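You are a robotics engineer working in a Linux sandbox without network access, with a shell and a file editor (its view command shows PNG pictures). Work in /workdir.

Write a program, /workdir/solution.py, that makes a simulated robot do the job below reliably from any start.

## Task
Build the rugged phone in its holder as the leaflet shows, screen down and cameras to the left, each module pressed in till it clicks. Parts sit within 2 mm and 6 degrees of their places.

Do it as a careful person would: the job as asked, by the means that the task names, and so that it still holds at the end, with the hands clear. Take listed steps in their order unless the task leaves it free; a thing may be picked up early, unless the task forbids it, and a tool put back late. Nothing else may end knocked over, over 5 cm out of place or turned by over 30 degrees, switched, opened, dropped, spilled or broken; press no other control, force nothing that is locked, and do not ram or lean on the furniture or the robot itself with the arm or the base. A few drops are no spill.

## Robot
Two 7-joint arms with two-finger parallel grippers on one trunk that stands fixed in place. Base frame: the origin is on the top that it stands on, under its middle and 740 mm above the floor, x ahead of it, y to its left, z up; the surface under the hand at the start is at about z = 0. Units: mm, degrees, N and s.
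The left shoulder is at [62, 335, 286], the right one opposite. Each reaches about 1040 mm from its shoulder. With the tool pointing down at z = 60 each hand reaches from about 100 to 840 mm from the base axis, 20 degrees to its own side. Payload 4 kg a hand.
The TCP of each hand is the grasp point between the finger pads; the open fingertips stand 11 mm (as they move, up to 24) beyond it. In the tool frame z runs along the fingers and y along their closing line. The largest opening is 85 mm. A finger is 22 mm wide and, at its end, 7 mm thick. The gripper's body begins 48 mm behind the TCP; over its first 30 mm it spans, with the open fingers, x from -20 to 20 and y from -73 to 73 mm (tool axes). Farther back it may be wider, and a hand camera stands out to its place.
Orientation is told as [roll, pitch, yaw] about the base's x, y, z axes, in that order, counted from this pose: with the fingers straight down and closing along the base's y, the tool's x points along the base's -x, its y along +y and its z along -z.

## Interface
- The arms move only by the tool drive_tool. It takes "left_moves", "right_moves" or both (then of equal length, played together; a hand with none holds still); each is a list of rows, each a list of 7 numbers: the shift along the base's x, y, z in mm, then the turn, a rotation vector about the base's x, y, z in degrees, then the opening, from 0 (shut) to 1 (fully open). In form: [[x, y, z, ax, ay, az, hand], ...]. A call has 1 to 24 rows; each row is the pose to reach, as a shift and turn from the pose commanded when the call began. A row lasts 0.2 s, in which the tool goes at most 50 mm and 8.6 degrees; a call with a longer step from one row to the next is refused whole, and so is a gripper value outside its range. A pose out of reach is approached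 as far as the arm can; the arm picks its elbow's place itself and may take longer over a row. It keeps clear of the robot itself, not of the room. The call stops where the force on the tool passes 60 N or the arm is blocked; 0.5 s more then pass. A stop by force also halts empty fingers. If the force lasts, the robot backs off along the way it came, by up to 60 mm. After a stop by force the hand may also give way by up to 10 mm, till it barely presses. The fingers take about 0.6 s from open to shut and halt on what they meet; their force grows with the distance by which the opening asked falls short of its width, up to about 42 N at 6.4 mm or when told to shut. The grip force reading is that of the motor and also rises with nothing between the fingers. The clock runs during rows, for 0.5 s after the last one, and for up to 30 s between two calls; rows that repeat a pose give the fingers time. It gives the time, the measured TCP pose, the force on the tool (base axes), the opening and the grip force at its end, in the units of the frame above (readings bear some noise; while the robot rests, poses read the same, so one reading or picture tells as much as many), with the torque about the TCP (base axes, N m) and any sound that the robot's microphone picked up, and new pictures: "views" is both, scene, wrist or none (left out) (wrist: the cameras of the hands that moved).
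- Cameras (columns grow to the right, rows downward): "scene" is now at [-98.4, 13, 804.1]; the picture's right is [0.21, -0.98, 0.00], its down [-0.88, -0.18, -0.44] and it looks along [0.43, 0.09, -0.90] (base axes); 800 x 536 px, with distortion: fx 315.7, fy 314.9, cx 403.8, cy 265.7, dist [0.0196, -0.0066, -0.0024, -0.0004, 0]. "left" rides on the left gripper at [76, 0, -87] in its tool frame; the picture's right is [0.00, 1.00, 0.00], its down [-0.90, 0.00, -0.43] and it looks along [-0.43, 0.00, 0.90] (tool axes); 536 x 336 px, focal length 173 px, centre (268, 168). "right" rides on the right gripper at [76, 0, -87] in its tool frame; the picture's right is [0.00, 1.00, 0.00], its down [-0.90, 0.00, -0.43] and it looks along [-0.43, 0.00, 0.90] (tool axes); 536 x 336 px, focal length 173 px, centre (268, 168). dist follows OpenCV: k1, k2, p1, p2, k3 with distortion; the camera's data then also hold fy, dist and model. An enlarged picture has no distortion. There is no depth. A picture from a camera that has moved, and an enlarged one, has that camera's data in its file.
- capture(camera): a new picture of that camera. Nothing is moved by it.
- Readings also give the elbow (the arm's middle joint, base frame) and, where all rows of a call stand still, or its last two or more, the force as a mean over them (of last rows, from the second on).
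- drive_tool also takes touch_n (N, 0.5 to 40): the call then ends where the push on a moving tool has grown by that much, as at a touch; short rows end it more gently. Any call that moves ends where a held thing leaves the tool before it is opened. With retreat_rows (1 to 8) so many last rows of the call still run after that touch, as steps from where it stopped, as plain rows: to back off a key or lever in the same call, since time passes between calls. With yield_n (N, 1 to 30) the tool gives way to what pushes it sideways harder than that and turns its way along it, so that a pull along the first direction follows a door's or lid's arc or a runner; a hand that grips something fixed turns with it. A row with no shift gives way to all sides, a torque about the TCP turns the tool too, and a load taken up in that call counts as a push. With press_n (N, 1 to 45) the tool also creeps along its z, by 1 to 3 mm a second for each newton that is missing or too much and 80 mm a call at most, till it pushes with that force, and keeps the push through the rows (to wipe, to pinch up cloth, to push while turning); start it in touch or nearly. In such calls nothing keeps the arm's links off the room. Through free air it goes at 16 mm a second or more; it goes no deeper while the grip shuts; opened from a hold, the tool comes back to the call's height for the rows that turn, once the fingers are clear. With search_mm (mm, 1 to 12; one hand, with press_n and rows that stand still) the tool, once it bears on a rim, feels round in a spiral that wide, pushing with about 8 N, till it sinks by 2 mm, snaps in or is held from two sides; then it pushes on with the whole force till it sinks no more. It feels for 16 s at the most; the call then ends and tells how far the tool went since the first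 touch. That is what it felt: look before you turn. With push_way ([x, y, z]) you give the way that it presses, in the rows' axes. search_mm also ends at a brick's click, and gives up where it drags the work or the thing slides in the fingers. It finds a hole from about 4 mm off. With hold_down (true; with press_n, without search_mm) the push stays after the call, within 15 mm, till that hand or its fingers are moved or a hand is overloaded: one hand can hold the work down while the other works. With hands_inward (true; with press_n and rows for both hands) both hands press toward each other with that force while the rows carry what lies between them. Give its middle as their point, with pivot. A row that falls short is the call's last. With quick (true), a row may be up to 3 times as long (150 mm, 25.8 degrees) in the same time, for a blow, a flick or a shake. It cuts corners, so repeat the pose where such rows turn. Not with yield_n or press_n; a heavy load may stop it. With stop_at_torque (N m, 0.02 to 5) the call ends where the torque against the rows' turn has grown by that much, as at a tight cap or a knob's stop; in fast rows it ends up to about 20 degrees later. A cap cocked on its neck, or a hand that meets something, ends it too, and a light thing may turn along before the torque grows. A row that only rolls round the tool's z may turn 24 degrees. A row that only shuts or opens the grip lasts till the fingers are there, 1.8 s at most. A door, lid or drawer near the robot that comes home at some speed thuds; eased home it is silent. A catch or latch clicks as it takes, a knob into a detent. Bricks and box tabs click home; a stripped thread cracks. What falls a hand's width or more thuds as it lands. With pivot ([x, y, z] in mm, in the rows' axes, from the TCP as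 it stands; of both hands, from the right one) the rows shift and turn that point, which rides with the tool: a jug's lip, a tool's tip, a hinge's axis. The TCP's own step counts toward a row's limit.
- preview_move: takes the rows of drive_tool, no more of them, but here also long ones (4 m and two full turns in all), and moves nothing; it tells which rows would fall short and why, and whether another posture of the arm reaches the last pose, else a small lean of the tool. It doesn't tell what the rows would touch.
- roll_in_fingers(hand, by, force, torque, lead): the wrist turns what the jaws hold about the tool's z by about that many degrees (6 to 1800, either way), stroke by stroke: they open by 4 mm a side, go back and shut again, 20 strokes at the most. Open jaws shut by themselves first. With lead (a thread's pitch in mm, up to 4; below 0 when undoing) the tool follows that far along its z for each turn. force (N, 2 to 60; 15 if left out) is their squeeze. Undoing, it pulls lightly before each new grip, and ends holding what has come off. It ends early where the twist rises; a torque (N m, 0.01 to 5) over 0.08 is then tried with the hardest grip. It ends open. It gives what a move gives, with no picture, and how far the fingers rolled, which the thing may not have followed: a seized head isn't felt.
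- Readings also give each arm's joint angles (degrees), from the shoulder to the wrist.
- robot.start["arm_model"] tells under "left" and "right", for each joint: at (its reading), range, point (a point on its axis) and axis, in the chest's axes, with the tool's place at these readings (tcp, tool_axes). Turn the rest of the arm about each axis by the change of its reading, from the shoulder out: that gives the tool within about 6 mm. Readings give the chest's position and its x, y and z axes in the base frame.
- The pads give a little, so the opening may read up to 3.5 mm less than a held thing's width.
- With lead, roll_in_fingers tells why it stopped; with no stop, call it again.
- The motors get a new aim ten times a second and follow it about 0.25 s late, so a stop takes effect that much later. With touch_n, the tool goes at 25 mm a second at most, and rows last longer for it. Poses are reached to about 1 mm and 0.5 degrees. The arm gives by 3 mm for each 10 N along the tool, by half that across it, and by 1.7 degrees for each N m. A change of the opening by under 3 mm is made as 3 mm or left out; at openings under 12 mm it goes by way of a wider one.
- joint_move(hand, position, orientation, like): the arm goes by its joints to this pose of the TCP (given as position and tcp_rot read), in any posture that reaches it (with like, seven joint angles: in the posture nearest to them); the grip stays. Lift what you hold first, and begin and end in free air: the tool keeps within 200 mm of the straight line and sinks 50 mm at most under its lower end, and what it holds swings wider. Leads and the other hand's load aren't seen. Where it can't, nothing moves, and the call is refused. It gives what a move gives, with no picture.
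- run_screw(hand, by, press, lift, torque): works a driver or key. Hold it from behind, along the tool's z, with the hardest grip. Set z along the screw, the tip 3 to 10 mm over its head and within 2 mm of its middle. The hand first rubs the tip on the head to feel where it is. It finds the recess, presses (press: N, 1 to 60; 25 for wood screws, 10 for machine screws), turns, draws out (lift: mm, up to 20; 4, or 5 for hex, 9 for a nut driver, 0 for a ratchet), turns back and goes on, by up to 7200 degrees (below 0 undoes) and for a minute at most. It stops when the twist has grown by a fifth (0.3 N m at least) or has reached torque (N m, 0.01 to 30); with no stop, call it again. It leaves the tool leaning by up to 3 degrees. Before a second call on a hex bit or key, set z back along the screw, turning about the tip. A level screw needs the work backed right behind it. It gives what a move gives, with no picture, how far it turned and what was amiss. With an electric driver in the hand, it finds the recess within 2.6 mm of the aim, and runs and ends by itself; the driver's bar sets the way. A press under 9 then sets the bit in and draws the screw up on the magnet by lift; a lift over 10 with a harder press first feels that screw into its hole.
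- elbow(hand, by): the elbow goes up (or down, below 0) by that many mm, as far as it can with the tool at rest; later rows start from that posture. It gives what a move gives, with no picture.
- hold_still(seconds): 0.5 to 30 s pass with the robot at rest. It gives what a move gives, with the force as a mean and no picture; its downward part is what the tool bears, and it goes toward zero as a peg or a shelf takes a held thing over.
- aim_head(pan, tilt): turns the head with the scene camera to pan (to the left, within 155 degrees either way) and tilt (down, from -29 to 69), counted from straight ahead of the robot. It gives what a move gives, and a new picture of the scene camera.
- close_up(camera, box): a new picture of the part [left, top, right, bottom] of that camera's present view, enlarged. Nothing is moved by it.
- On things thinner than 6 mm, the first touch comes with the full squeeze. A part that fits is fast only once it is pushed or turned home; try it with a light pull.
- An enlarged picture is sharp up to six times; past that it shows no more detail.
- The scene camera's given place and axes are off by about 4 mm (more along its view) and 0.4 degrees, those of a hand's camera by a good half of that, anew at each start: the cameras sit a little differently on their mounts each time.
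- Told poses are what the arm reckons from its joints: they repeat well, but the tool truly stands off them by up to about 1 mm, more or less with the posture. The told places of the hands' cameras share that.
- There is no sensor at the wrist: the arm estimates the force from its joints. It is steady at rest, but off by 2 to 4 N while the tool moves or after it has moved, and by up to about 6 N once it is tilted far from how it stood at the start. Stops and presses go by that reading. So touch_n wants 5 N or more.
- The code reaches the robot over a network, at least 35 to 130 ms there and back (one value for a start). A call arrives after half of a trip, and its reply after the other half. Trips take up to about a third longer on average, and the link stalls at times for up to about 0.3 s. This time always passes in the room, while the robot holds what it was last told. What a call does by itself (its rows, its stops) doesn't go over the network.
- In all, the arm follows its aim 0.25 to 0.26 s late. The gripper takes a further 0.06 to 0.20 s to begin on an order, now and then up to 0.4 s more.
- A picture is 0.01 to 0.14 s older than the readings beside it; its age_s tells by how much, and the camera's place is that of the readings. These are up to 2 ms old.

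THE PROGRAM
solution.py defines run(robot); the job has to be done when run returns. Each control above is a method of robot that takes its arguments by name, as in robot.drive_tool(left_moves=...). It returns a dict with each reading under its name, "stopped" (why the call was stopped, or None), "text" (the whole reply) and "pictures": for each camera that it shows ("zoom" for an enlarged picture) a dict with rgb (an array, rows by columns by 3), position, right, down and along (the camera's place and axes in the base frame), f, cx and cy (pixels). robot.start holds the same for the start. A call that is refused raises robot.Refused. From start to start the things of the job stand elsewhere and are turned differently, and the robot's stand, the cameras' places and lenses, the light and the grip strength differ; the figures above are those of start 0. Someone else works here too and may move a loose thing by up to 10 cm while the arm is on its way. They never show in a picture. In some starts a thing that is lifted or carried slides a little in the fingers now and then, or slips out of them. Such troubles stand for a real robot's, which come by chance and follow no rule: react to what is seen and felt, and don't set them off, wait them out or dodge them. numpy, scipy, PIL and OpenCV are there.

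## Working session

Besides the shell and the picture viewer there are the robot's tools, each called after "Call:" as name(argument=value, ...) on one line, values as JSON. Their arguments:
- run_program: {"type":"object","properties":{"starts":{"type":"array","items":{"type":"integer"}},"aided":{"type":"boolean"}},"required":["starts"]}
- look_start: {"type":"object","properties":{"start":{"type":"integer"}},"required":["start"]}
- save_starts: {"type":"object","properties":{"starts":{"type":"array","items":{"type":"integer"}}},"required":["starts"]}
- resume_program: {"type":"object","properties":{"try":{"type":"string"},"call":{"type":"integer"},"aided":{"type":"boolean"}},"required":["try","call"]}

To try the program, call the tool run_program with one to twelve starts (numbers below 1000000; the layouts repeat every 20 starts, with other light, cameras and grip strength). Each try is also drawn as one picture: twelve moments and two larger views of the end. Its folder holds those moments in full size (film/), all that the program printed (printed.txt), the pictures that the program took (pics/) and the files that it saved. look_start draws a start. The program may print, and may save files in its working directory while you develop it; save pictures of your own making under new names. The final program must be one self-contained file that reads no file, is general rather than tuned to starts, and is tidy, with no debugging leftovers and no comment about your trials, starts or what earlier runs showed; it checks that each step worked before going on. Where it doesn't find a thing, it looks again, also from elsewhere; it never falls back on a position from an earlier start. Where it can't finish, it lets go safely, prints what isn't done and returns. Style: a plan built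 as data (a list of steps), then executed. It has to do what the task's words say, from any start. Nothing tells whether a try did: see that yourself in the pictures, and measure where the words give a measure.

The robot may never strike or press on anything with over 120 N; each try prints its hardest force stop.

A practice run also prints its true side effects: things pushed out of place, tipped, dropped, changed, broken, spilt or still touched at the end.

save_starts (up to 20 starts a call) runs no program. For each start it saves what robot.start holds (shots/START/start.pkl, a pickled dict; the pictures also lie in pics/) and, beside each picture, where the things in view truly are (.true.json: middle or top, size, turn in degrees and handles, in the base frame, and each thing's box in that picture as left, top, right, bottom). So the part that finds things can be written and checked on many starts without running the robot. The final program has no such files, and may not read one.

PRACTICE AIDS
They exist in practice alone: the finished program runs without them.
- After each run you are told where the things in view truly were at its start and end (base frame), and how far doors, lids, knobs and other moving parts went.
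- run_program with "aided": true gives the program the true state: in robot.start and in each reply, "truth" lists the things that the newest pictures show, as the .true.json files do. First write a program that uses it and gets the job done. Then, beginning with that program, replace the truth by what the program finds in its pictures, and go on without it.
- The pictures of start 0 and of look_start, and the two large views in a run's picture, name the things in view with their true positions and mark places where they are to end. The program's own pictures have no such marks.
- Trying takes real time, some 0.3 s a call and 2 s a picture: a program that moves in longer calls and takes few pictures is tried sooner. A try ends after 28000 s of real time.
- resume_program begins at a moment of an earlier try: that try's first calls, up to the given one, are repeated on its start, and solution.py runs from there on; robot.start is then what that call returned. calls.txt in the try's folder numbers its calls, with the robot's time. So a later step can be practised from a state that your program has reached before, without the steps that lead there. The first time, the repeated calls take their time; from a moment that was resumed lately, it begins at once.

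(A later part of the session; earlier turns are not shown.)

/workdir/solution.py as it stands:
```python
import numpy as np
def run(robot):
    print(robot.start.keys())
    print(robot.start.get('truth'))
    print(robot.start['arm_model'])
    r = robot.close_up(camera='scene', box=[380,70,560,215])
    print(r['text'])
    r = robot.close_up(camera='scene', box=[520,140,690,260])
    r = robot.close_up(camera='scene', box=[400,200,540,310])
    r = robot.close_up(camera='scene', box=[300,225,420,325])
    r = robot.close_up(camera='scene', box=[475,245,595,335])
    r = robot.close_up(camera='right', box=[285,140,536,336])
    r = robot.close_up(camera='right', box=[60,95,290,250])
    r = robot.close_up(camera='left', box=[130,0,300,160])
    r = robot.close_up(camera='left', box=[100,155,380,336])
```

View /workdir/pics/m0.png

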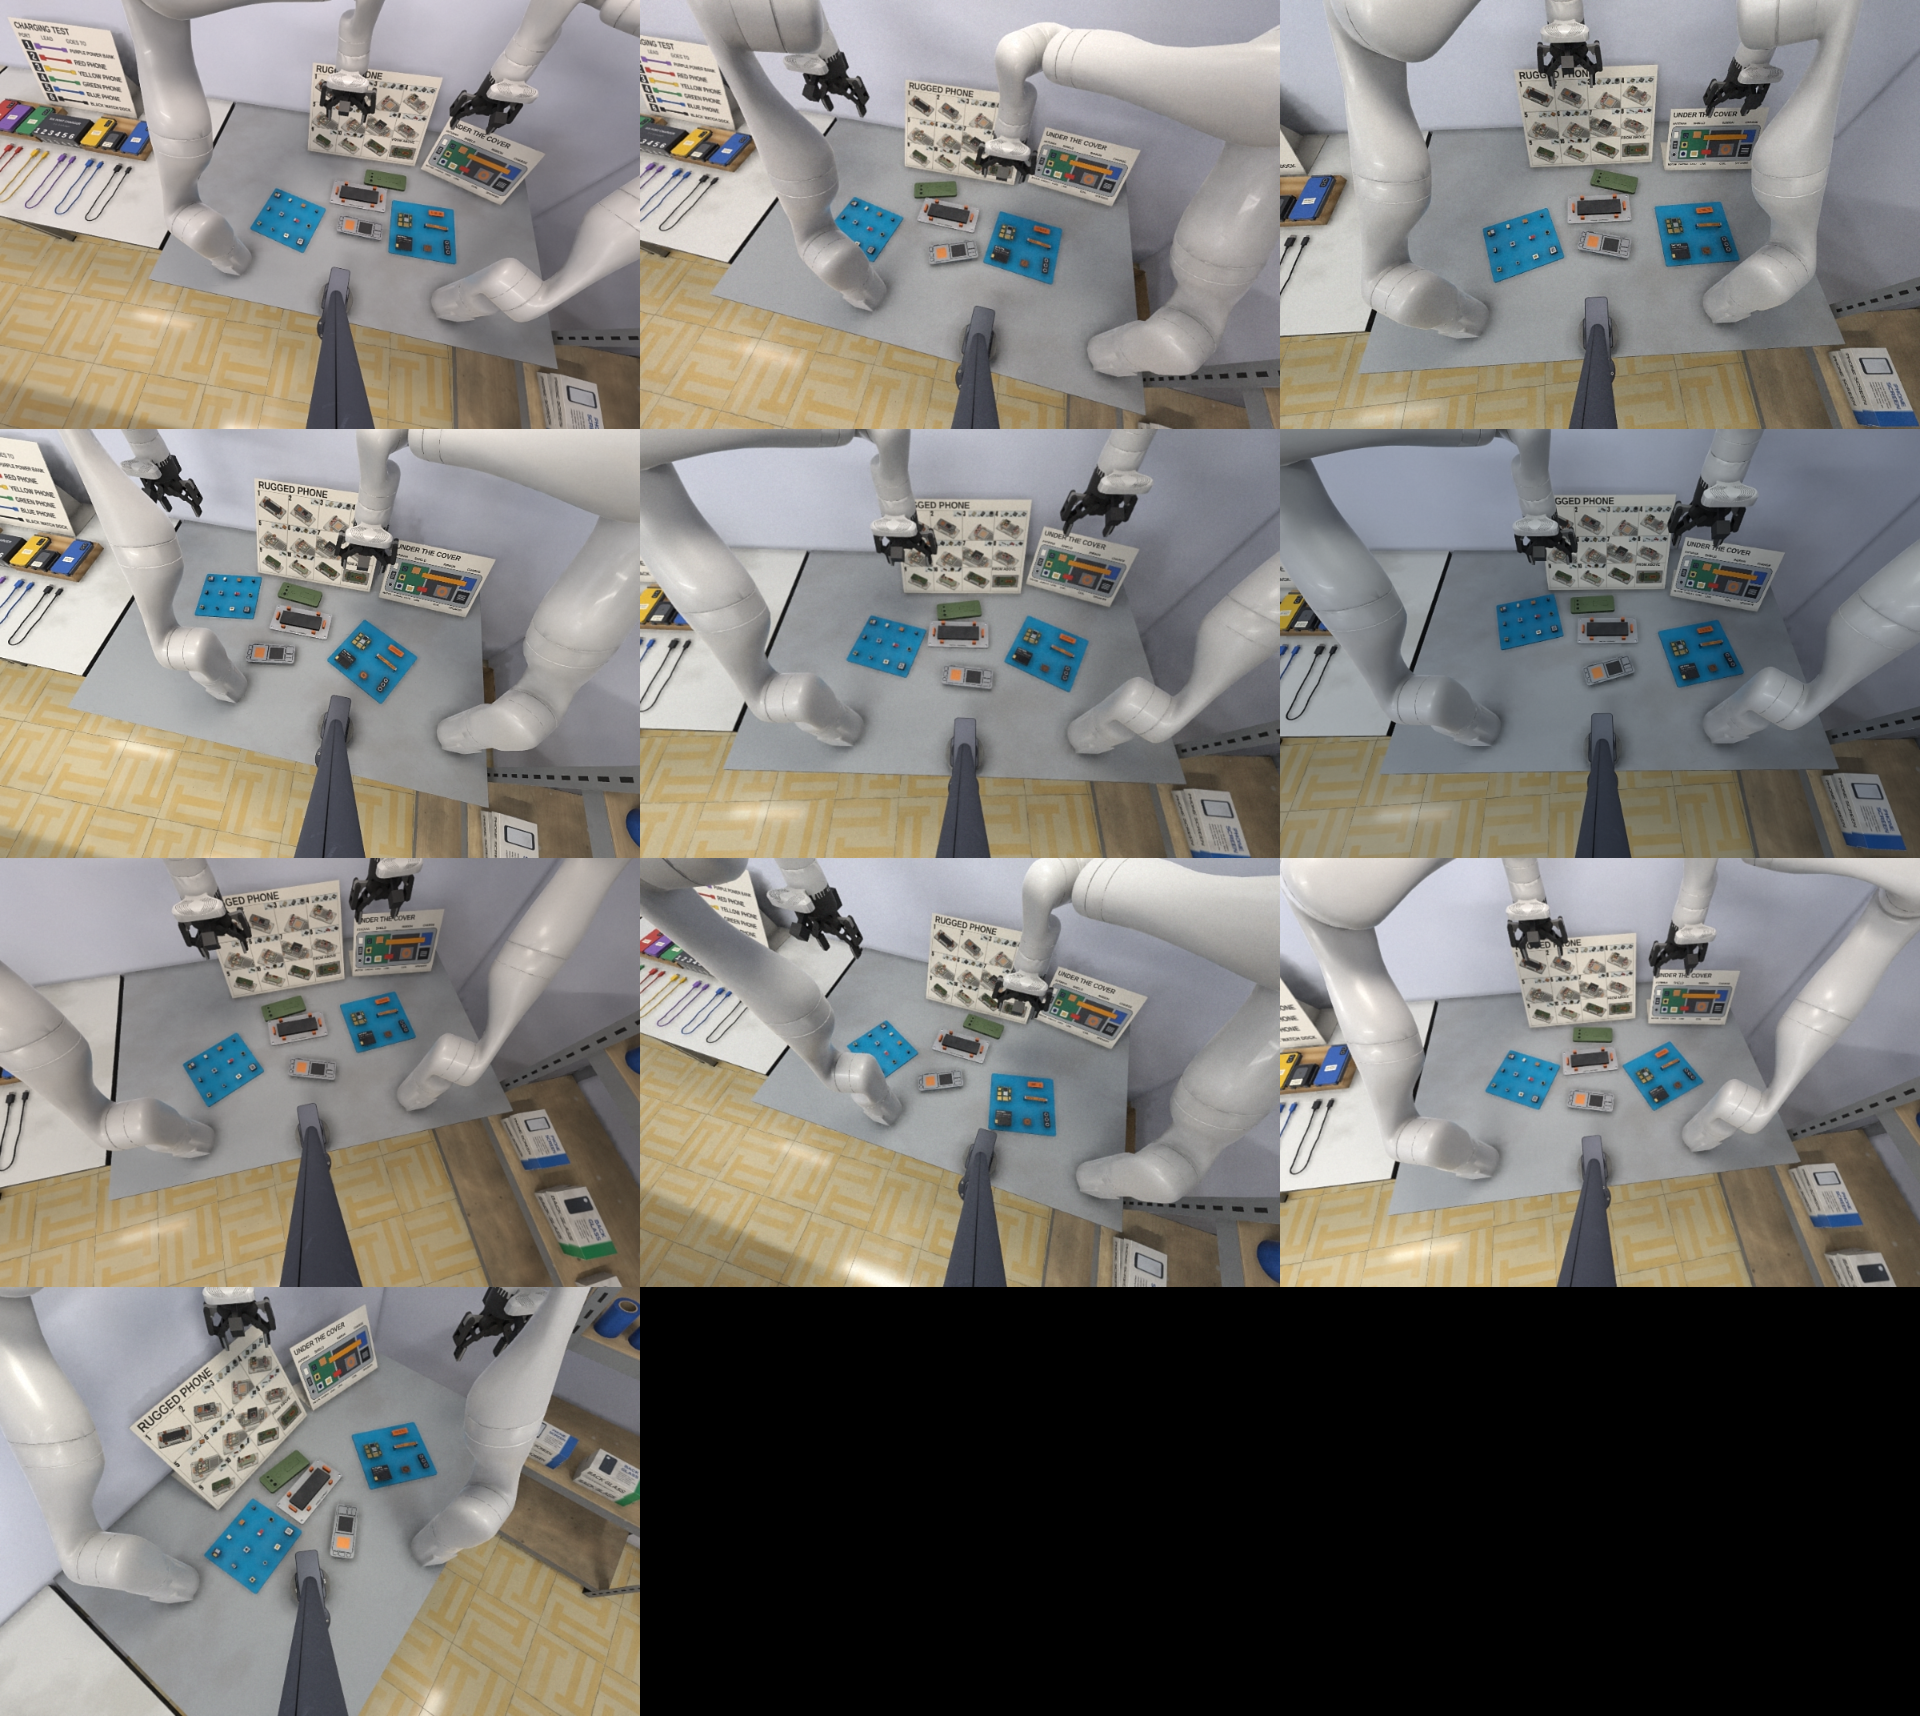

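View /workdir/pics/m1.png

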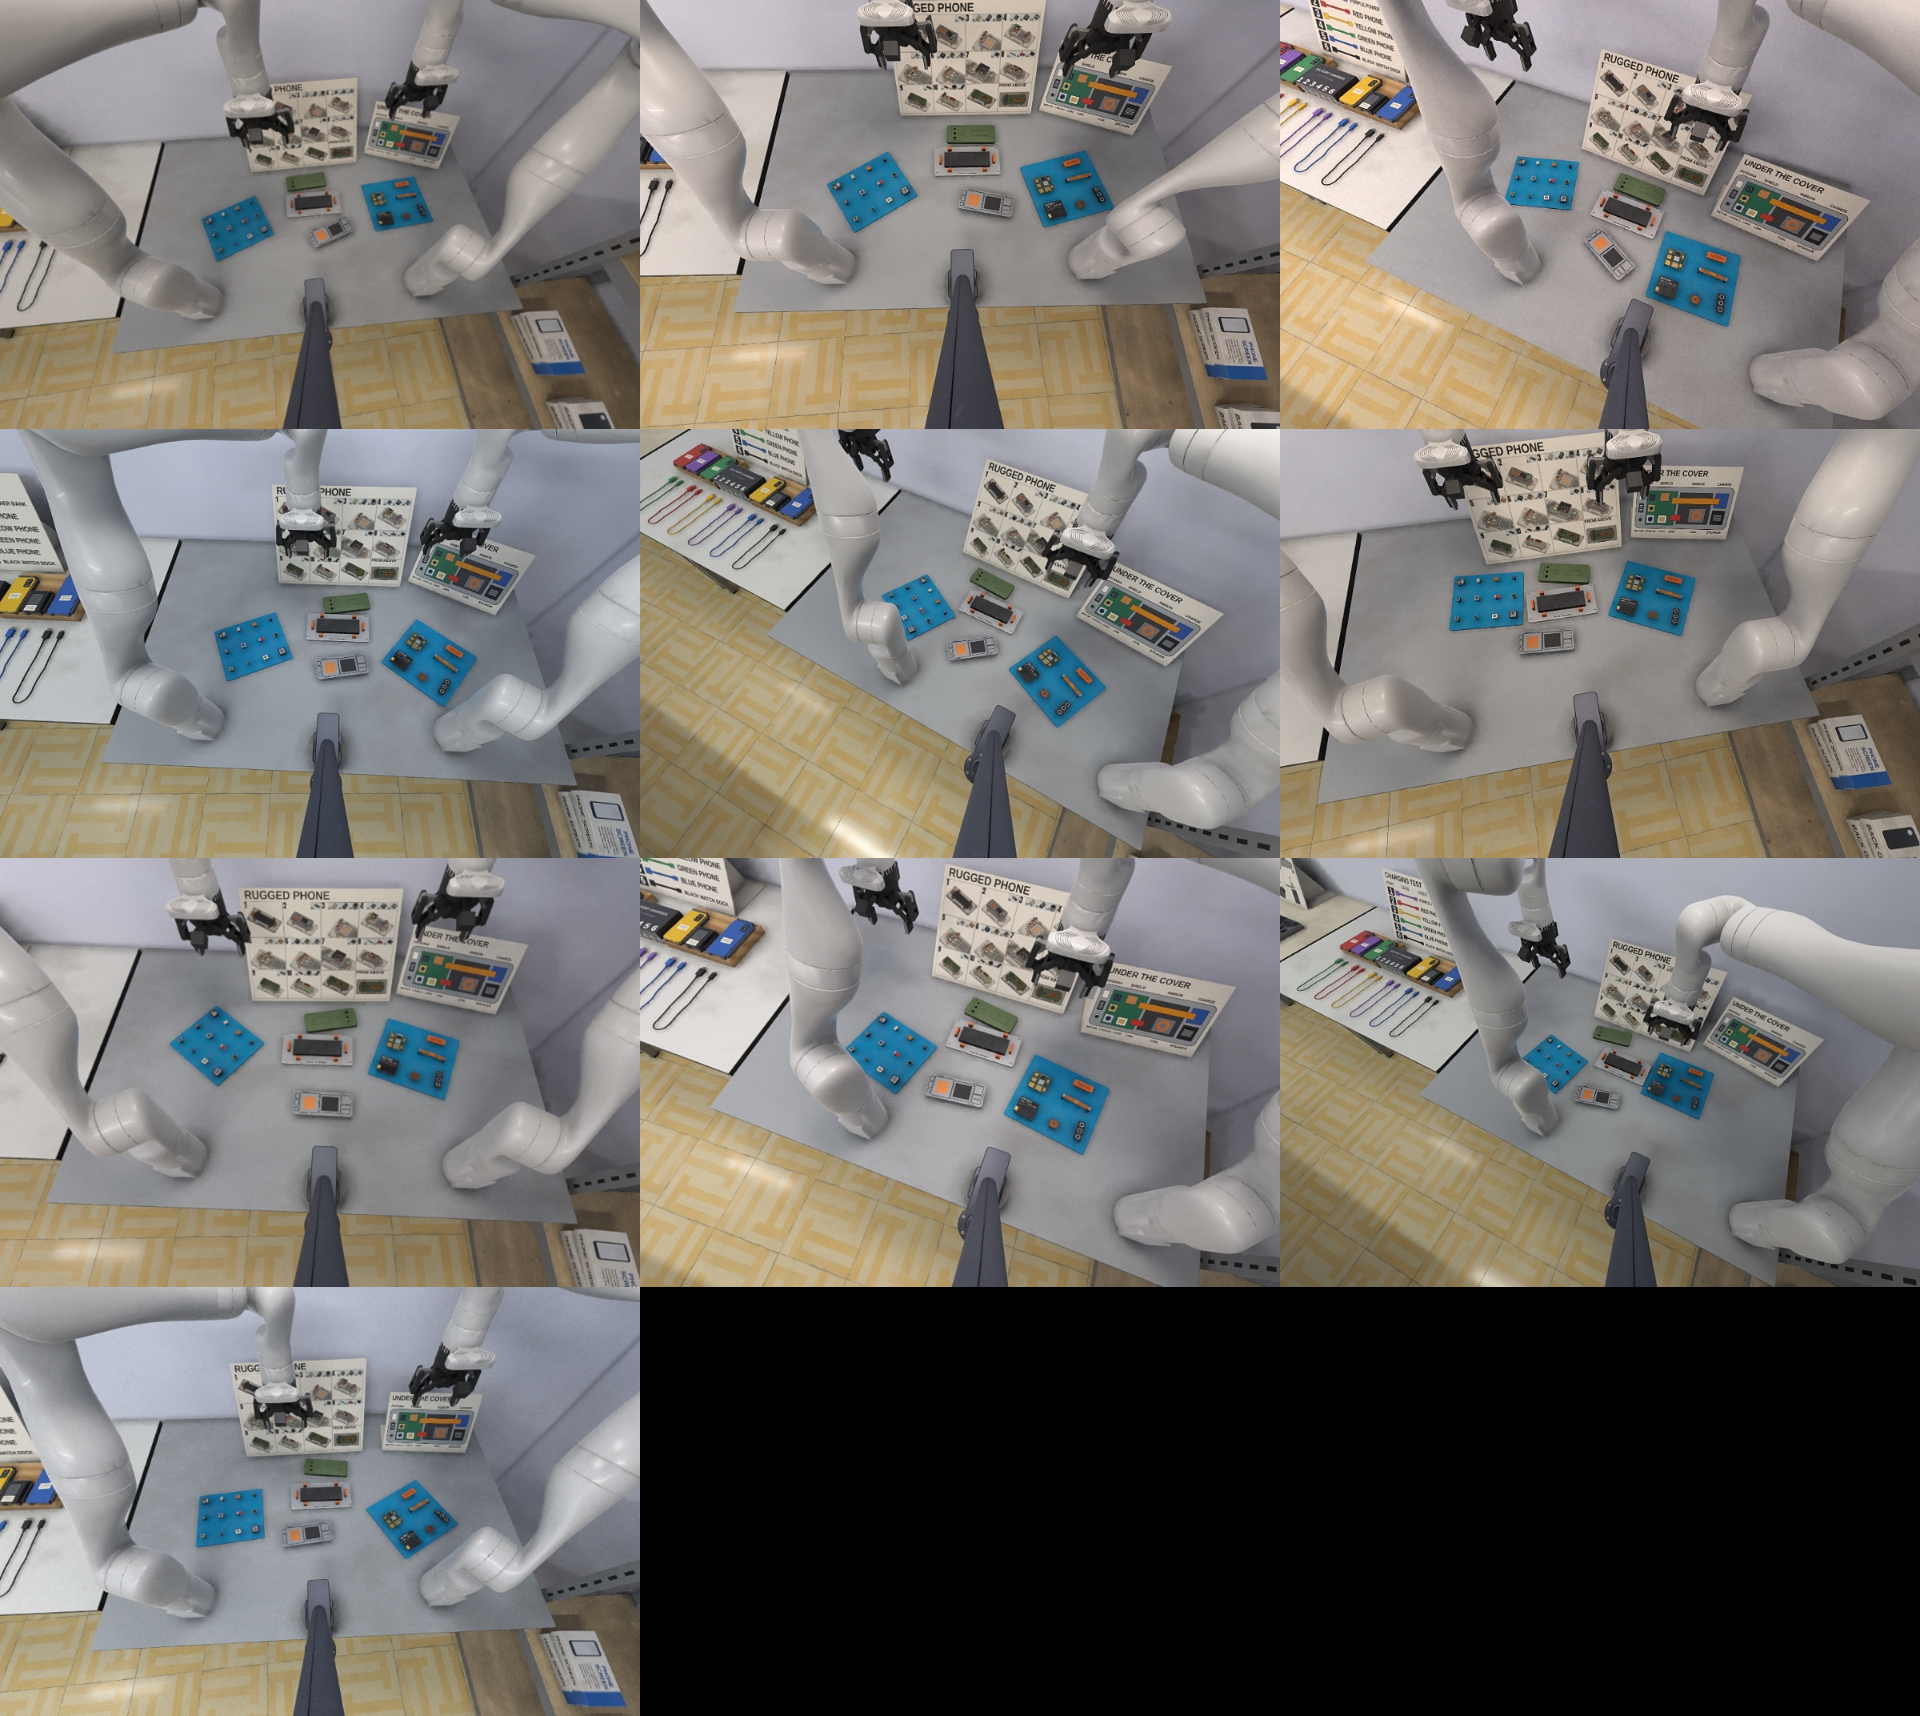

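```bash
cd /workdir; python3 - <<'EOF'
import json,glob,pickle, numpy as np
names=set()
T={}
for s in range(20):
    T[s]={}
    for c in ['scene','left','right']:
        d=json.load(open(f'/workdir/shots/{s}/pics/000_{c}.true.json'))
        for t in d['things']:
            T[s][t['name']]=t
            names.add((t['name'],tuple(t['size']),tuple(t['foot_top_z'])))
for n in sorted(names): print(n)
for s in range(20):
    print(s,len(T[s]),[(n,T[s][n]['centre'][:2],T[s][n]['yaw']) for n in ['screen frame','green back cover','main board','loudspeaker','charge board','camera window'] if n in T[s]])
def rel(s,a,b,n):
    A=np.array(T[s][a]['centre'][:2]);B=np.array(T[s][b]['centre'][:2])
    u=(B-A)/np.linalg.norm(B-A);v=np.array([-u[1],u[0]])
    p=np.array(T[s][n]['centre'][:2])-A
    return np.round([p@u,p@v,(T[s][n]['yaw']-np.degrees(np.arctan2(u[1],u[0]))+180)%360-180],1)
for n in sorted({x[0] for x in names}):
    for a,b in [('loudspeaker','charge board'),('main board','camera window')]:
        r=np.array([rel(s,a,b,n) for s in range(20) if a in T[s] and b in T[s] and n in T[s]])
        if len(r) and r[:,0].std()<6: print(n,a,len(r),r.mean(0).round(1),r.std(0).round(1))
EOF
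```

```text
('antenna block', (8.0, 11.0, 5.0), (13.0, 18.0))
('camera window', (18.0, 50.0, 4.0), (13.0, 17.0))
('card module', (14.0, 12.0, 4.0), (13.0, 17.0))
('charge board', (21.0, 22.0, 6.0), (13.0, 19.0))
('charging coil', (26.0, 22.0, 3.0), (13.0, 16.0))
('copper shield', (14.0, 12.0, 4.0), (13.0, 17.0))
('earpiece', (8.0, 14.0, 5.0), (13.0, 18.0))
('fingerprint reader', (12.0, 12.0, 4.0), (13.0, 17.0))
('green back cover', (152.0, 64.0, 13.0), (0.0, 13.0))
('large camera', (13.0, 13.0, 7.0), (13.0, 20.0))
('loudspeaker', (21.0, 22.0, 6.0), (13.0, 19.0))
('main board', (48.0, 52.0, 6.0), (13.0, 19.0))
('medium camera', (11.0, 11.0, 7.0), (13.0, 20.0))
('orange bridge ribbon', (76.0, 10.0, 8.0), (13.0, 21.0))
('phone cell', (52.0, 48.0, 7.0), (13.0, 20.0))
('red power link', (18.0, 10.0, 7.0), (13.0, 20.0))
('screen frame', (152.0, 64.0, 6.0), (13.0, 19.0))
('small camera', (9.0, 9.0, 6.0), (13.0, 19.0))
('vibration coin motor', (9.0, 9.0, 4.0), (13.0, 17.0))
0 16 [('screen frame', [247.0, -41.0], -91.0), ('green back cover', [460.0, -107.0], -91.0), ('main board', [304.0, -188.0], -88.0), ('loudspeaker', [157.0, 144.0], -102.0), ('charge board', [314.0, 267.0], -99.0), ('camera window', [233.0, -327.0], -85.0)]
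1 16 [('screen frame', [240.0, 130.0], -67.0), ('green back cover', [464.0, 255.0], -73.0), ('main board', [349.0, -25.0], -95.0), ('loudspeaker', [183.0, 379.0], -100.0), ('charge board', [334.0, 508.0], -97.0), ('camera window', [262.0, -155.0], -91.0)]
2 16 [('screen frame', [247.0, -31.0], -104.0), ('green back cover', [475.0, -76.0], -108.0), ('main board', [296.0, -245.0], -88.0), ('loudspeaker', [234.0, 119.0], -70.0), ('charge board', [303.0, 306.0], -67.0), ('camera window', [226.0, -385.0], -84.0)]
3 16 [('screen frame', [186.0, 244.0], -81.0), ('main board', [290.0, -32.0], -118.0), ('loudspeaker', [324.0, 371.0], -80.0), ('charge board', [424.0, 544.0], -77.0)]
4 16 [('screen frame', [220.0, -3.0], -95.0), ('main board', [367.0, -212.0], -116.0), ('loudspeaker', [248.0, 200.0], -104.0), ('charge board', [408.0, 319.0], -101.0)]
5 16 [('screen frame', [228.0, -21.0], -74.0), ('green back cover', [478.0, 31.0], -87.0), ('main board', [301.0, -248.0], -77.0), ('loudspeaker', [375.0, 155.0], -74.0), ('charge board', [457.0, 337.0], -71.0), ('camera window', [257.0, -398.0], -74.0)]
6 16 [('screen frame', [209.0, -41.0], -108.0), ('green back cover', [462.0, 15.0], -83.0), ('main board', [363.0, -236.0], -85.0), ('loudspeaker', [253.0, 147.0], -64.0), ('charge board', [302.0, 340.0], -61.0)]
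7 16 [('screen frame', [212.0, 200.0], -64.0), ('green back cover', [483.0, 125.0], -95.0), ('main board', [232.0, -20.0], -77.0), ('loudspeaker', [173.0, 413.0], -118.0), ('charge board', [358.0, 489.0], -115.0), ('camera window', [188.0, -171.0], -74.0)]
8 16 [('screen frame', [214.0, -9.0], -104.0), ('green back cover', [486.0, -42.0], -98.0), ('main board', [286.0, -206.0], -66.0), ('loudspeaker', [240.0, 176.0], -114.0), ('charge board', [420.0, 262.0], -111.0)]
9 16 [('screen frame', [138.0, -111.0], -17.0), ('green back cover', [350.0, 35.0], -55.0), ('main board', [382.0, -242.0], -83.0), ('loudspeaker', [156.0, 41.0], -41.0), ('charge board', [124.0, 237.0], -38.0)]
10 16 [('screen frame', [252.0, -71.0], -70.0), ('green back cover', [473.0, 0.0], -86.0), ('main board', [365.0, -260.0], -84.0), ('loudspeaker', [281.0, 158.0], -65.0), ('charge board', [334.0, 350.0], -63.0), ('camera window', [304.0, -404.0], -81.0)]
11 16 [('screen frame', [231.0, -71.0], -102.0), ('green back cover', [469.0, -34.0], -91.0), ('main board', [286.0, -242.0], -74.0), ('loudspeaker', [272.0, 161.0], -56.0), ('charge board', [292.0, 359.0], -53.0)]
12 16 [('screen frame', [184.0, 129.0], -117.0), ('green back cover', [416.0, 126.0], -92.0), ('main board', [240.0, -42.0], -87.0), ('loudspeaker', [286.0, 321.0], -71.0), ('charge board', [357.0, 507.0], -68.0), ('camera window', [173.0, -183.0], -83.0)]
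13 16 [('screen frame', [236.0, -35.0], -80.0), ('green back cover', [467.0, -46.0], -80.0), ('main board', [328.0, -262.0], -127.0), ('loudspeaker', [276.0, 147.0], -64.0), ('charge board', [326.0, 340.0], -62.0)]
14 16 [('screen frame', [218.0, 171.0], -53.0), ('main board', [302.0, -51.0], -115.0), ('loudspeaker', [182.0, 372.0], -119.0), ('charge board', [367.0, 444.0], -116.0)]
15 16 [('screen frame', [256.0, 85.0], -94.0), ('green back cover', [473.0, 10.0], -103.0), ('main board', [400.0, -192.0], -117.0), ('loudspeaker', [352.0, 167.0], -93.0), ('charge board', [487.0, 313.0], -90.0)]
16 16 [('screen frame', [206.0, 8.0], -91.0), ('main board', [403.0, -193.0], -109.0), ('loudspeaker', [285.0, 295.0], -127.0), ('charge board', [479.0, 341.0], -124.0)]
17 16 [('screen frame', [205.0, 151.0], -83.0), ('main board', [303.0, -48.0], -98.0), ('loudspeaker', [177.0, 312.0], -105.0), ('charge board', [339.0, 428.0], -102.0)]
18 16 [('screen frame', [212.0, 207.0], -76.0), ('main board', [416.0, 31.0], -91.0), ('loudspeaker', [192.0, 366.0], -102.0), ('charge board', [350.0, 487.0], -100.0)]
19 16 [('screen frame', [234.0, 30.0], -84.0), ('green back cover', [485.0, -42.0], -97.0), ('main board', [272.0, -240.0], -60.0), ('loudspeaker', [256.0, 186.0], -83.0), ('charge board', [364.0, 354.0], -80.0)]
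antenna block loudspeaker 17 [ 158.6  -32.3 -148.5] [0.5 0.4 0.3]
camera window main board 7 [156.4   0.   32.3] [0.4 0.  0.3]
card module loudspeaker 19 [  40.7   32.3 -136. ] [0.5 0.3 0.4]
charge board loudspeaker 20 [ 199.2    0.  -137.2] [0.4 0.  0.3]
charging coil main board 7 [108.4 -41.6  30.3] [0.4 0.3 0.3]
copper shield loudspeaker 20 [ 117.9  -64.8 -143.5] [0.5 0.4 0.3]
earpiece loudspeaker 18 [ 160.8   48.5 -148.7] [0.4 0.3 0.3]
fingerprint reader loudspeaker 1 [  37.8  -48.1 -147.5] [0. 0. 0.]
fingerprint reader main board 1 [-266.8 -306.1   16.8] [0. 0. 0.]
large camera loudspeaker 20 [ 120.    16.  -142.6] [0.3 0.4 0.3]
loudspeaker loudspeaker 20 [   0.    0. -140.] [0.  0.  0.4]
main board main board 7 [ 0.   0.  28.9] [0.  0.  0.3]
medium camera loudspeaker 19 [ 122.1   97.1 -148.9] [0.5 0.4 0.3]
orange bridge ribbon main board 7 [95.5 42.1 26.3] [0.4 0.2 0.3]
phone cell main board 7 [ 39.7 -74.   27.3] [0.4 0.4 0.3]
red power link loudspeaker 20 [  74.6  -19.9 -141.8] [0.5 0.3 0.4]
small camera loudspeaker 16 [  77.3  -97.1 -141.2] [0.5 0.3 0.3]
vibration coin motor loudspeaker 9 [  81.6   64.5 -146.3] [0.4 0.3 0.3]
vibration coin motor main board 1 [-497.4  -94.8   26.3] [0. 0. 0.]
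```

```bash
cd /workdir; mkdir -p dev; cat > dev/base.py <<'EOF'
import numpy as np, cv2, pickle
from scipy.spatial.transform import Rotation as Rot
R0 = np.diag([-1., 1., -1.])
def rot_of(rpy): return Rot.from_euler('xyz', rpy, degrees=True).as_matrix() @ R0
class Arm:
    def __init__(s, robot, name):
        s.robot, s.name = robot, name
        st = robot.start
        s.p = np.array(st[name+'_position'], float); s.R = rot_of(st[name+'_tcp_rot']); s.g = st[name+'_opening']/85.3
        s.g=min(1,max(0,s.g))
        s.last = st
    def move(s, p=None, rpy=None, g=None, speed=45, hold=0, **kw):
        p = s.p if p is None else np.array(p, float)
        R = s.R if rpy is None else rot_of(rpy)
        g = s.g if g is None else g
        while True:
            d = p - s.p; rv = Rot.from_matrix(R @ s.R.T).as_rotvec(degrees=True)
            n = max(1, int(np.ceil(max(np.linalg.norm(d)/speed, np.linalg.norm(rv)/8))))
            m = min(n, 24-hold)
            rows = [[*(d*k/n), *(rv*k/n), g] for k in range(1, m+1)]
            if m==n: rows += [rows[-1]]*hold
            r = s.robot.drive_tool(**{s.name+'_moves': [[float(x) for x in w] for w in rows]}, **kw)
            s.last = r; s.g = g
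            if r['stopped']:
                print('STOP', r['stopped'])
                s.p = np.array(r[s.name+'_position']); s.R = rot_of(r[s.name+'_tcp_rot']); return r
            s.p = s.p + d*m/n; s.R = Rot.from_rotvec(rv*m/n, degrees=True).as_matrix() @ s.R
            if m == n: return r
def proj(pic, P):
    d = np.asarray(P, float) - pic['position']
    z = d @ pic['along']
    return np.stack([pic['cx'] + pic['f']*(d @ pic['right'])/z, pic['cy'] + pic['f']*(d @ pic['down'])/z], -1)
EOF
cat dev/base.py > solution.py; cat >> solution.py <<'EOF'
def run(robot):
    L=Arm(robot,'left'); R=Arm(robot,'right')
    L.move([400,400,300]); r=R.move([400,-450,300], views='both')
    print(r['text'])
    for i in range(3):
        for j in range(2):
            x=385+j*80; y=80+i*42
            robot.close_up(camera='scene', box=[x,y,x+90,y+60])
    r=L.move([440,0,230],rpy=[0,-15,0],views='wrist')
    print(r['text'])
EOF
```

```text
(no output)
```

Call:
run_program(starts=[0], aided=true)

```text
start 0: the program ran to its end; ended at 9 s after 9 calls; force stops 0; side effects: none; picture: runs/003_start0/film.png
truly, at the start (base frame, mm): screen frame middle [247.0, -41.0, 16.0], turned -91.0 degrees; antenna block middle [302.0, 216.0, 16.0], turned -111.0 degrees; main board middle [304.0, -188.0, 16.0], turned -88.0 degrees; charge board middle [314.0, 267.0, 16.0], turned -99.0 degrees; loudspeaker middle [157.0, 144.0, 16.0], turned -102.0 degrees; copper shield middle [290.0, 165.0, 15.0], turned -106.0 degrees; card module middle [169.0, 195.0, 15.0], turned -98.0 degrees; large camera middle [241.0, 231.0, 17.0], turned -105.0 degrees; medium camera middle [193.0, 296.0, 16.0], turned -111.0 degrees; small camera middle [277.0, 115.0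, 16.0], turned -103.0 degrees; phone cell middle [220.0, -189.0, 17.0], turned -90.0 degrees; charging coil middle [218.0, -265.0, 14.0], turned -87.0 degrees; red power link middle [228.0, 174.0, 17.0], turned -104.0 degrees; orange bridge ribbon middle [298.0, -292.0, 17.0], turned -91.0 degrees; green back cover middle [460.0, -107.0, 7.0], turned -91.0 degrees; camera window middle [233.0, -327.0, 15.0], turned -85.0 degrees
truly, at the end (base frame, mm): screen frame middle [247.0, -41.0, 16.0], turned -91.0 degrees; main board middle [304.0, -188.0, 16.0], turned -88.0 degrees; charge board middle [314.0, 267.0, 16.0], turned -99.0 degrees; loudspeaker middle [157.0, 144.0, 16.0], turned -102.0 degrees; copper shield middle [290.0, 165.0, 15.0], turned -106.0 degrees; card module middle [169.0, 195.0, 15.0], turned -98.0 degrees; large camera middle [241.0, 231.0, 17.0], turned -105.0 degrees; medium camera middle [193.0, 296.0, 16.0], turned -111.0 degrees; phone cell middle [220.0, -189.0, 17.0], turned -90.0 degrees; charging coil middle [218.0, -265.0, 14.0], turned -87.0 degrees; red power link middle [228.0, 174.0, 17.0], turned -104.0 degrees; orange bridge ribbon middle [298.0, -292.0, 17.0], turned -91.0 degrees; green back cover middle [460.0, -107.0, 7.0], turned -91.0 degrees; camera window middle [233.0, -327.0, 15.0], turned -85.0 degrees; orange finger grip middle [350.0, -291.0, 15.0], turned -88.0 degrees; phone assembly leaflet middle [640.0, 0.0, 133.0], turned -89.0 degrees
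time_s: 5.1
left_position: [399.9, 400.2, 300.2]
left_tcp_rot: [0.0, 0.0, 0.0]
left_wrist_force: [0.9, 0.2, 0.7]
left_ft_torque: [-0.02, 0.28, 0.06]
left_opening: 85.3
left_finger_force: 0.1
left_joint angles: [-64.5, 15.6, -65.9, 99.5, 14.8, 74.4, 175.4]
left_elbow: [98.0, 431.0, 692.8]
right_position: [400.4, -449.8, 299.7]
right_tcp_rot: [0.1, 0.1, -0.1]
right_wrist_force: [-0.4, 1.3, 0.0]
right_ft_torque: [-0.49, -0.07, -0.01]
right_opening: 85.3
right_finger_force: 0.1
right_joint angles: [-74.9, 38.6, -95.3, 97.3, 38.4, 87.6, 156.1]
right_elbow: [115.0, -582.0, 617.8]
right joints allow a turn about the tool's z of: [360.0, -40.0]
chest position: [0.2, -0.1, 286.0]
chest axes: [[1.0, 0.0, 0.0], [0.0, 1.0, 0.0], [0.0, 0.0, 1.0]]
head pan, tilt: [11.9, 63.6]
time_s: 8.9
left_position: [440.4, 0.5, 230.7]
left_tcp_rot: [0.1, -14.8, 0.0]
left_wrist_force: [-0.7, 0.1, 0.7]
left_ft_torque: [-0.12, -0.06, 0.1]
left_opening: 85.3
left_finger_force: 0.1
left_joint angles: [15.5, 32.1, -50.1, 92.4, 41.7, 64.1, 102.3]
left_elbow: [272.9, 279.0, 645.0]
right_position: [400.5, -449.5, 299.8]
right_tcp_rot: [0.1, 0.1, 0.0]
right_wrist_force: [-0.4, 1.4, 0.2]
right_ft_torque: [-0.52, -0.07, -0.02]
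right_opening: 85.3
right_finger_force: 0.0
right_joint angles: [-74.8, 38.6, -95.3, 97.3, 38.4, 87.6, 156.1]
right_elbow: [115.9, -582.0, 618.1]
left joints allow a turn about the tool's z of: [90.0, -360.0]
chest position: [0.2, -0.1, 286.0]
chest axes: [[1.0, 0.0, 0.0], [0.0, 1.0, 0.0], [0.0, 0.0, 1.0]]
head pan, tilt: [11.9, 63.6]
```

```bash
cd /workdir; ls runs/003_start0/pics; python3 - <<'EOF'
import cv2, numpy as np
ims=[cv2.imread(f'runs/003_start0/pics/00{i}_zoom.png') for i in range(2,8)]
print([i.shape for i in ims if i is not None])
cv2.imwrite('pics/a.png',np.vstack([np.hstack(ims[i*2:i*2+2]) for i in range(3)]))
EOF
```

```text
000_left.json
000_left.png
000_right.json
000_right.png
000_scene.json
000_scene.png
002_right.json
002_right.png
002_scene.json
002_scene.png
003_zoom.json
003_zoom.png
004_zoom.json
004_zoom.png
005_zoom.json
005_zoom.png
006_zoom.json
006_zoom.png
007_zoom.json
007_zoom.png
008_zoom.json
008_zoom.png
009_left.json
009_left.png
[(538, 800, 3), (538, 800, 3), (538, 800, 3), (538, 800, 3), (538, 800, 3)][ WARN:0@0.008] global loadsave.cpp:275 findDecoder imread_('runs/003_start0/pics/002_zoom.png'): can't open/read file: check file path/integrity
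Traceback (most recent call last):
  File "<stdin>", line 4, in <module>
ValueError: all the input arrays must have same number of dimensions, but the array at index 0 has 1 dimension(s) and the array at index 1 has 3 dimension(s)
```

View /workdir/pics/a.png

```text
The path /workdir/pics/a.png does not exist. Please provide a valid path.
```

```bash
cd /workdir; python3 - <<'EOF'
import cv2, numpy as np
ims=[cv2.imread(f'runs/003_start0/pics/00{i}_zoom.png') for i in range(3,9)]
cv2.imwrite('pics/a.png',np.vstack([np.hstack(ims[i*2:i*2+2]) for i in range(3)]))
EOF
```

```text
(no output)
```

View /workdir/pics/a.png

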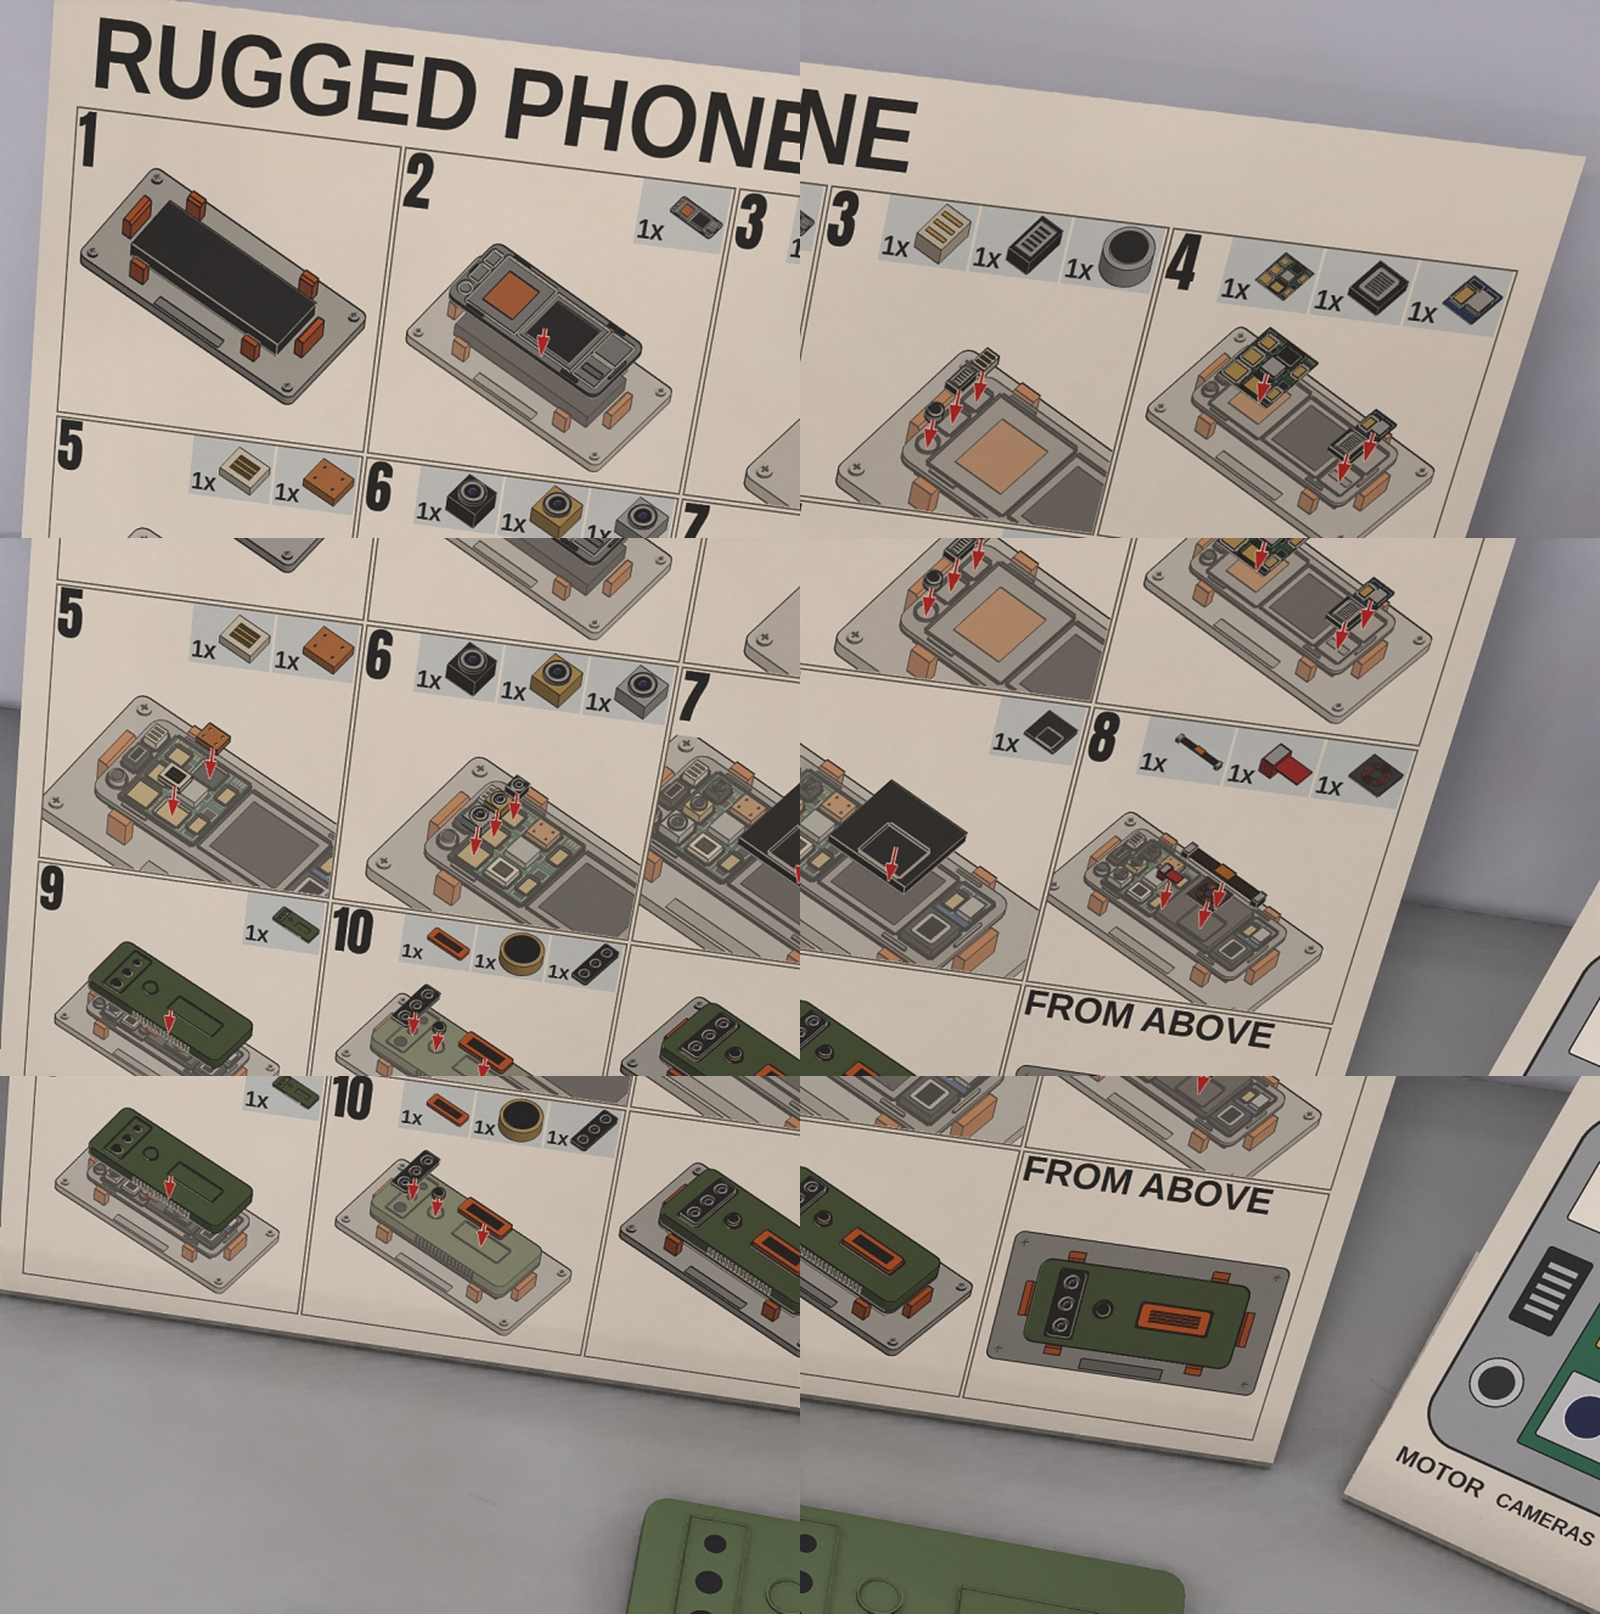

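View /workdir/runs/003_start0/pics/009_left.png

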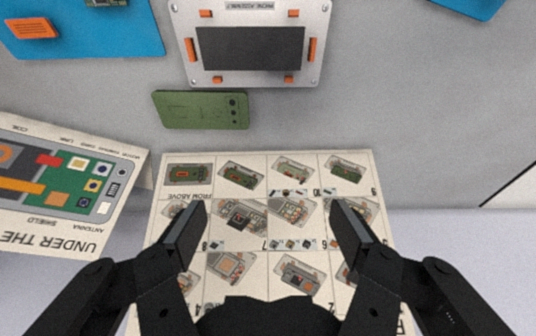

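```bash
cd /workdir; cat >> dev/base.py <<'EOF'
def zoom(robot, cam, pic, P, size):
    c = proj(pic, P); d = (np.asarray(P,float)-pic['position'])@pic['along']
    w = max(536/6, size*pic['f']/d); h = w*336/536
    l = np.clip(c[0]-w/2, 0, 536-w); t = np.clip(c[1]-h/2, 0, 336-h)
    return robot.close_up(camera=cam, box=[float(l), float(t), float(l+w), float(t+h)])['pictures']['zoom']
def campic(arm):
    r=arm.last; p=np.array(r[arm.name+'_position']); R=rot_of(r[arm.name+'_tcp_rot'])
    return dict(position=p+R@[76,0,-87], right=R@[0,1,0], down=R@[-0.9032,0,-0.4293], along=R@[-0.4293,0,0.9032], f=172.6,cx=268,cy=168)
EOF
cat > dev/vis.py <<'EOF'
import numpy as np, cv2, json
def load(path):
    d=json.load(open(path.replace('.png','.json')))
    for k in ['position','right','down','along']: d[k]=np.array(d[k],float)
    d['rgb']=cv2.imread(path)[:,:,::-1].copy(); return d
def proj(pic,P):
    d=np.asarray(P,float)-pic['position']; z=d@pic['along']
    x=(d@pic['right'])/z; y=(d@pic['down'])/z
    if 'dist' in pic:
        k1,k2,p1,p2,k3=pic['dist']; r2=x*x+y*y; k=1+k1*r2+k2*r2*r2+k3*r2**3
        x,y=x*k+2*p1*x*y+p2*(r2+2*x*x), y*k+p1*(r2+2*y*y)+2*p2*x*y
    return np.stack([pic['cx']+pic['f']*x, pic['cy']+pic.get('fy',pic['f'])*y],-1)
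def ortho(pic,c,yaw,z,w,h,res=0.1):
    a=np.radians(yaw); u=np.array([np.cos(a),np.sin(a),0]); v=np.array([-np.sin(a),np.cos(a),0])
    xs=(np.arange(int(w/res))+.5)*res-w/2; ys=h/2-(np.arange(int(h/res))+.5)*res
    P=np.array([c[0],c[1],z])+xs[None,:,None]*u+ys[:,None,None]*v
    q=proj(pic,P).astype(np.float32)-0.5
    return cv2.remap(pic['rgb'],q[...,0],q[...,1],cv2.INTER_CUBIC)
def grid(im,res,step=10):
    im=im.copy(); H,W=im.shape[:2]
    for k in range(-30,31):
        x=int(W/2+k*step/res); y=int(H/2-k*step/res)
        if 0<=x<W: cv2.line(im,(x,0),(x,8),(255,0,0),1); cv2.putText(im,str(k*step),(x+2,18),0,0.4,(255,0,0))
        if 0<=y<H: cv2.line(im,(0,y),(8,y),(255,0,0),1); cv2.putText(im,str(k*step),(10,y+4),0,0.4,(255,0,0))
    return im
def save(path,im): cv2.imwrite(path,np.ascontiguousarray(im[:,:,::-1]))
EOF
python3 - <<'EOF'
import sys; sys.path.insert(0,'/workdir/dev')
from vis import *
print(cv2.imread('/workdir/runs/002_start0/pics/008_zoom.png').shape, open('/workdir/runs/002_start0/pics/008_zoom.json').read())
p=load('/workdir/runs/002_start0/pics/003_zoom.png')
save('/workdir/pics/a.png',grid(ortho(p,(350,-40),-90,16,300,320,0.33),0.33,20))
EOF
```

```text
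(336, 536, 3) {"position": [380.3, 62.8, 366.5], "right": [0.0001, 1.0, -0.0009], "down": [0.9026, 0.0004, 0.4303], "along": [0.4303, -0.0009, -0.9026], "f": 362.5, "cx": 379.3, "cy": 352.8, "age_s": 0.051}
```

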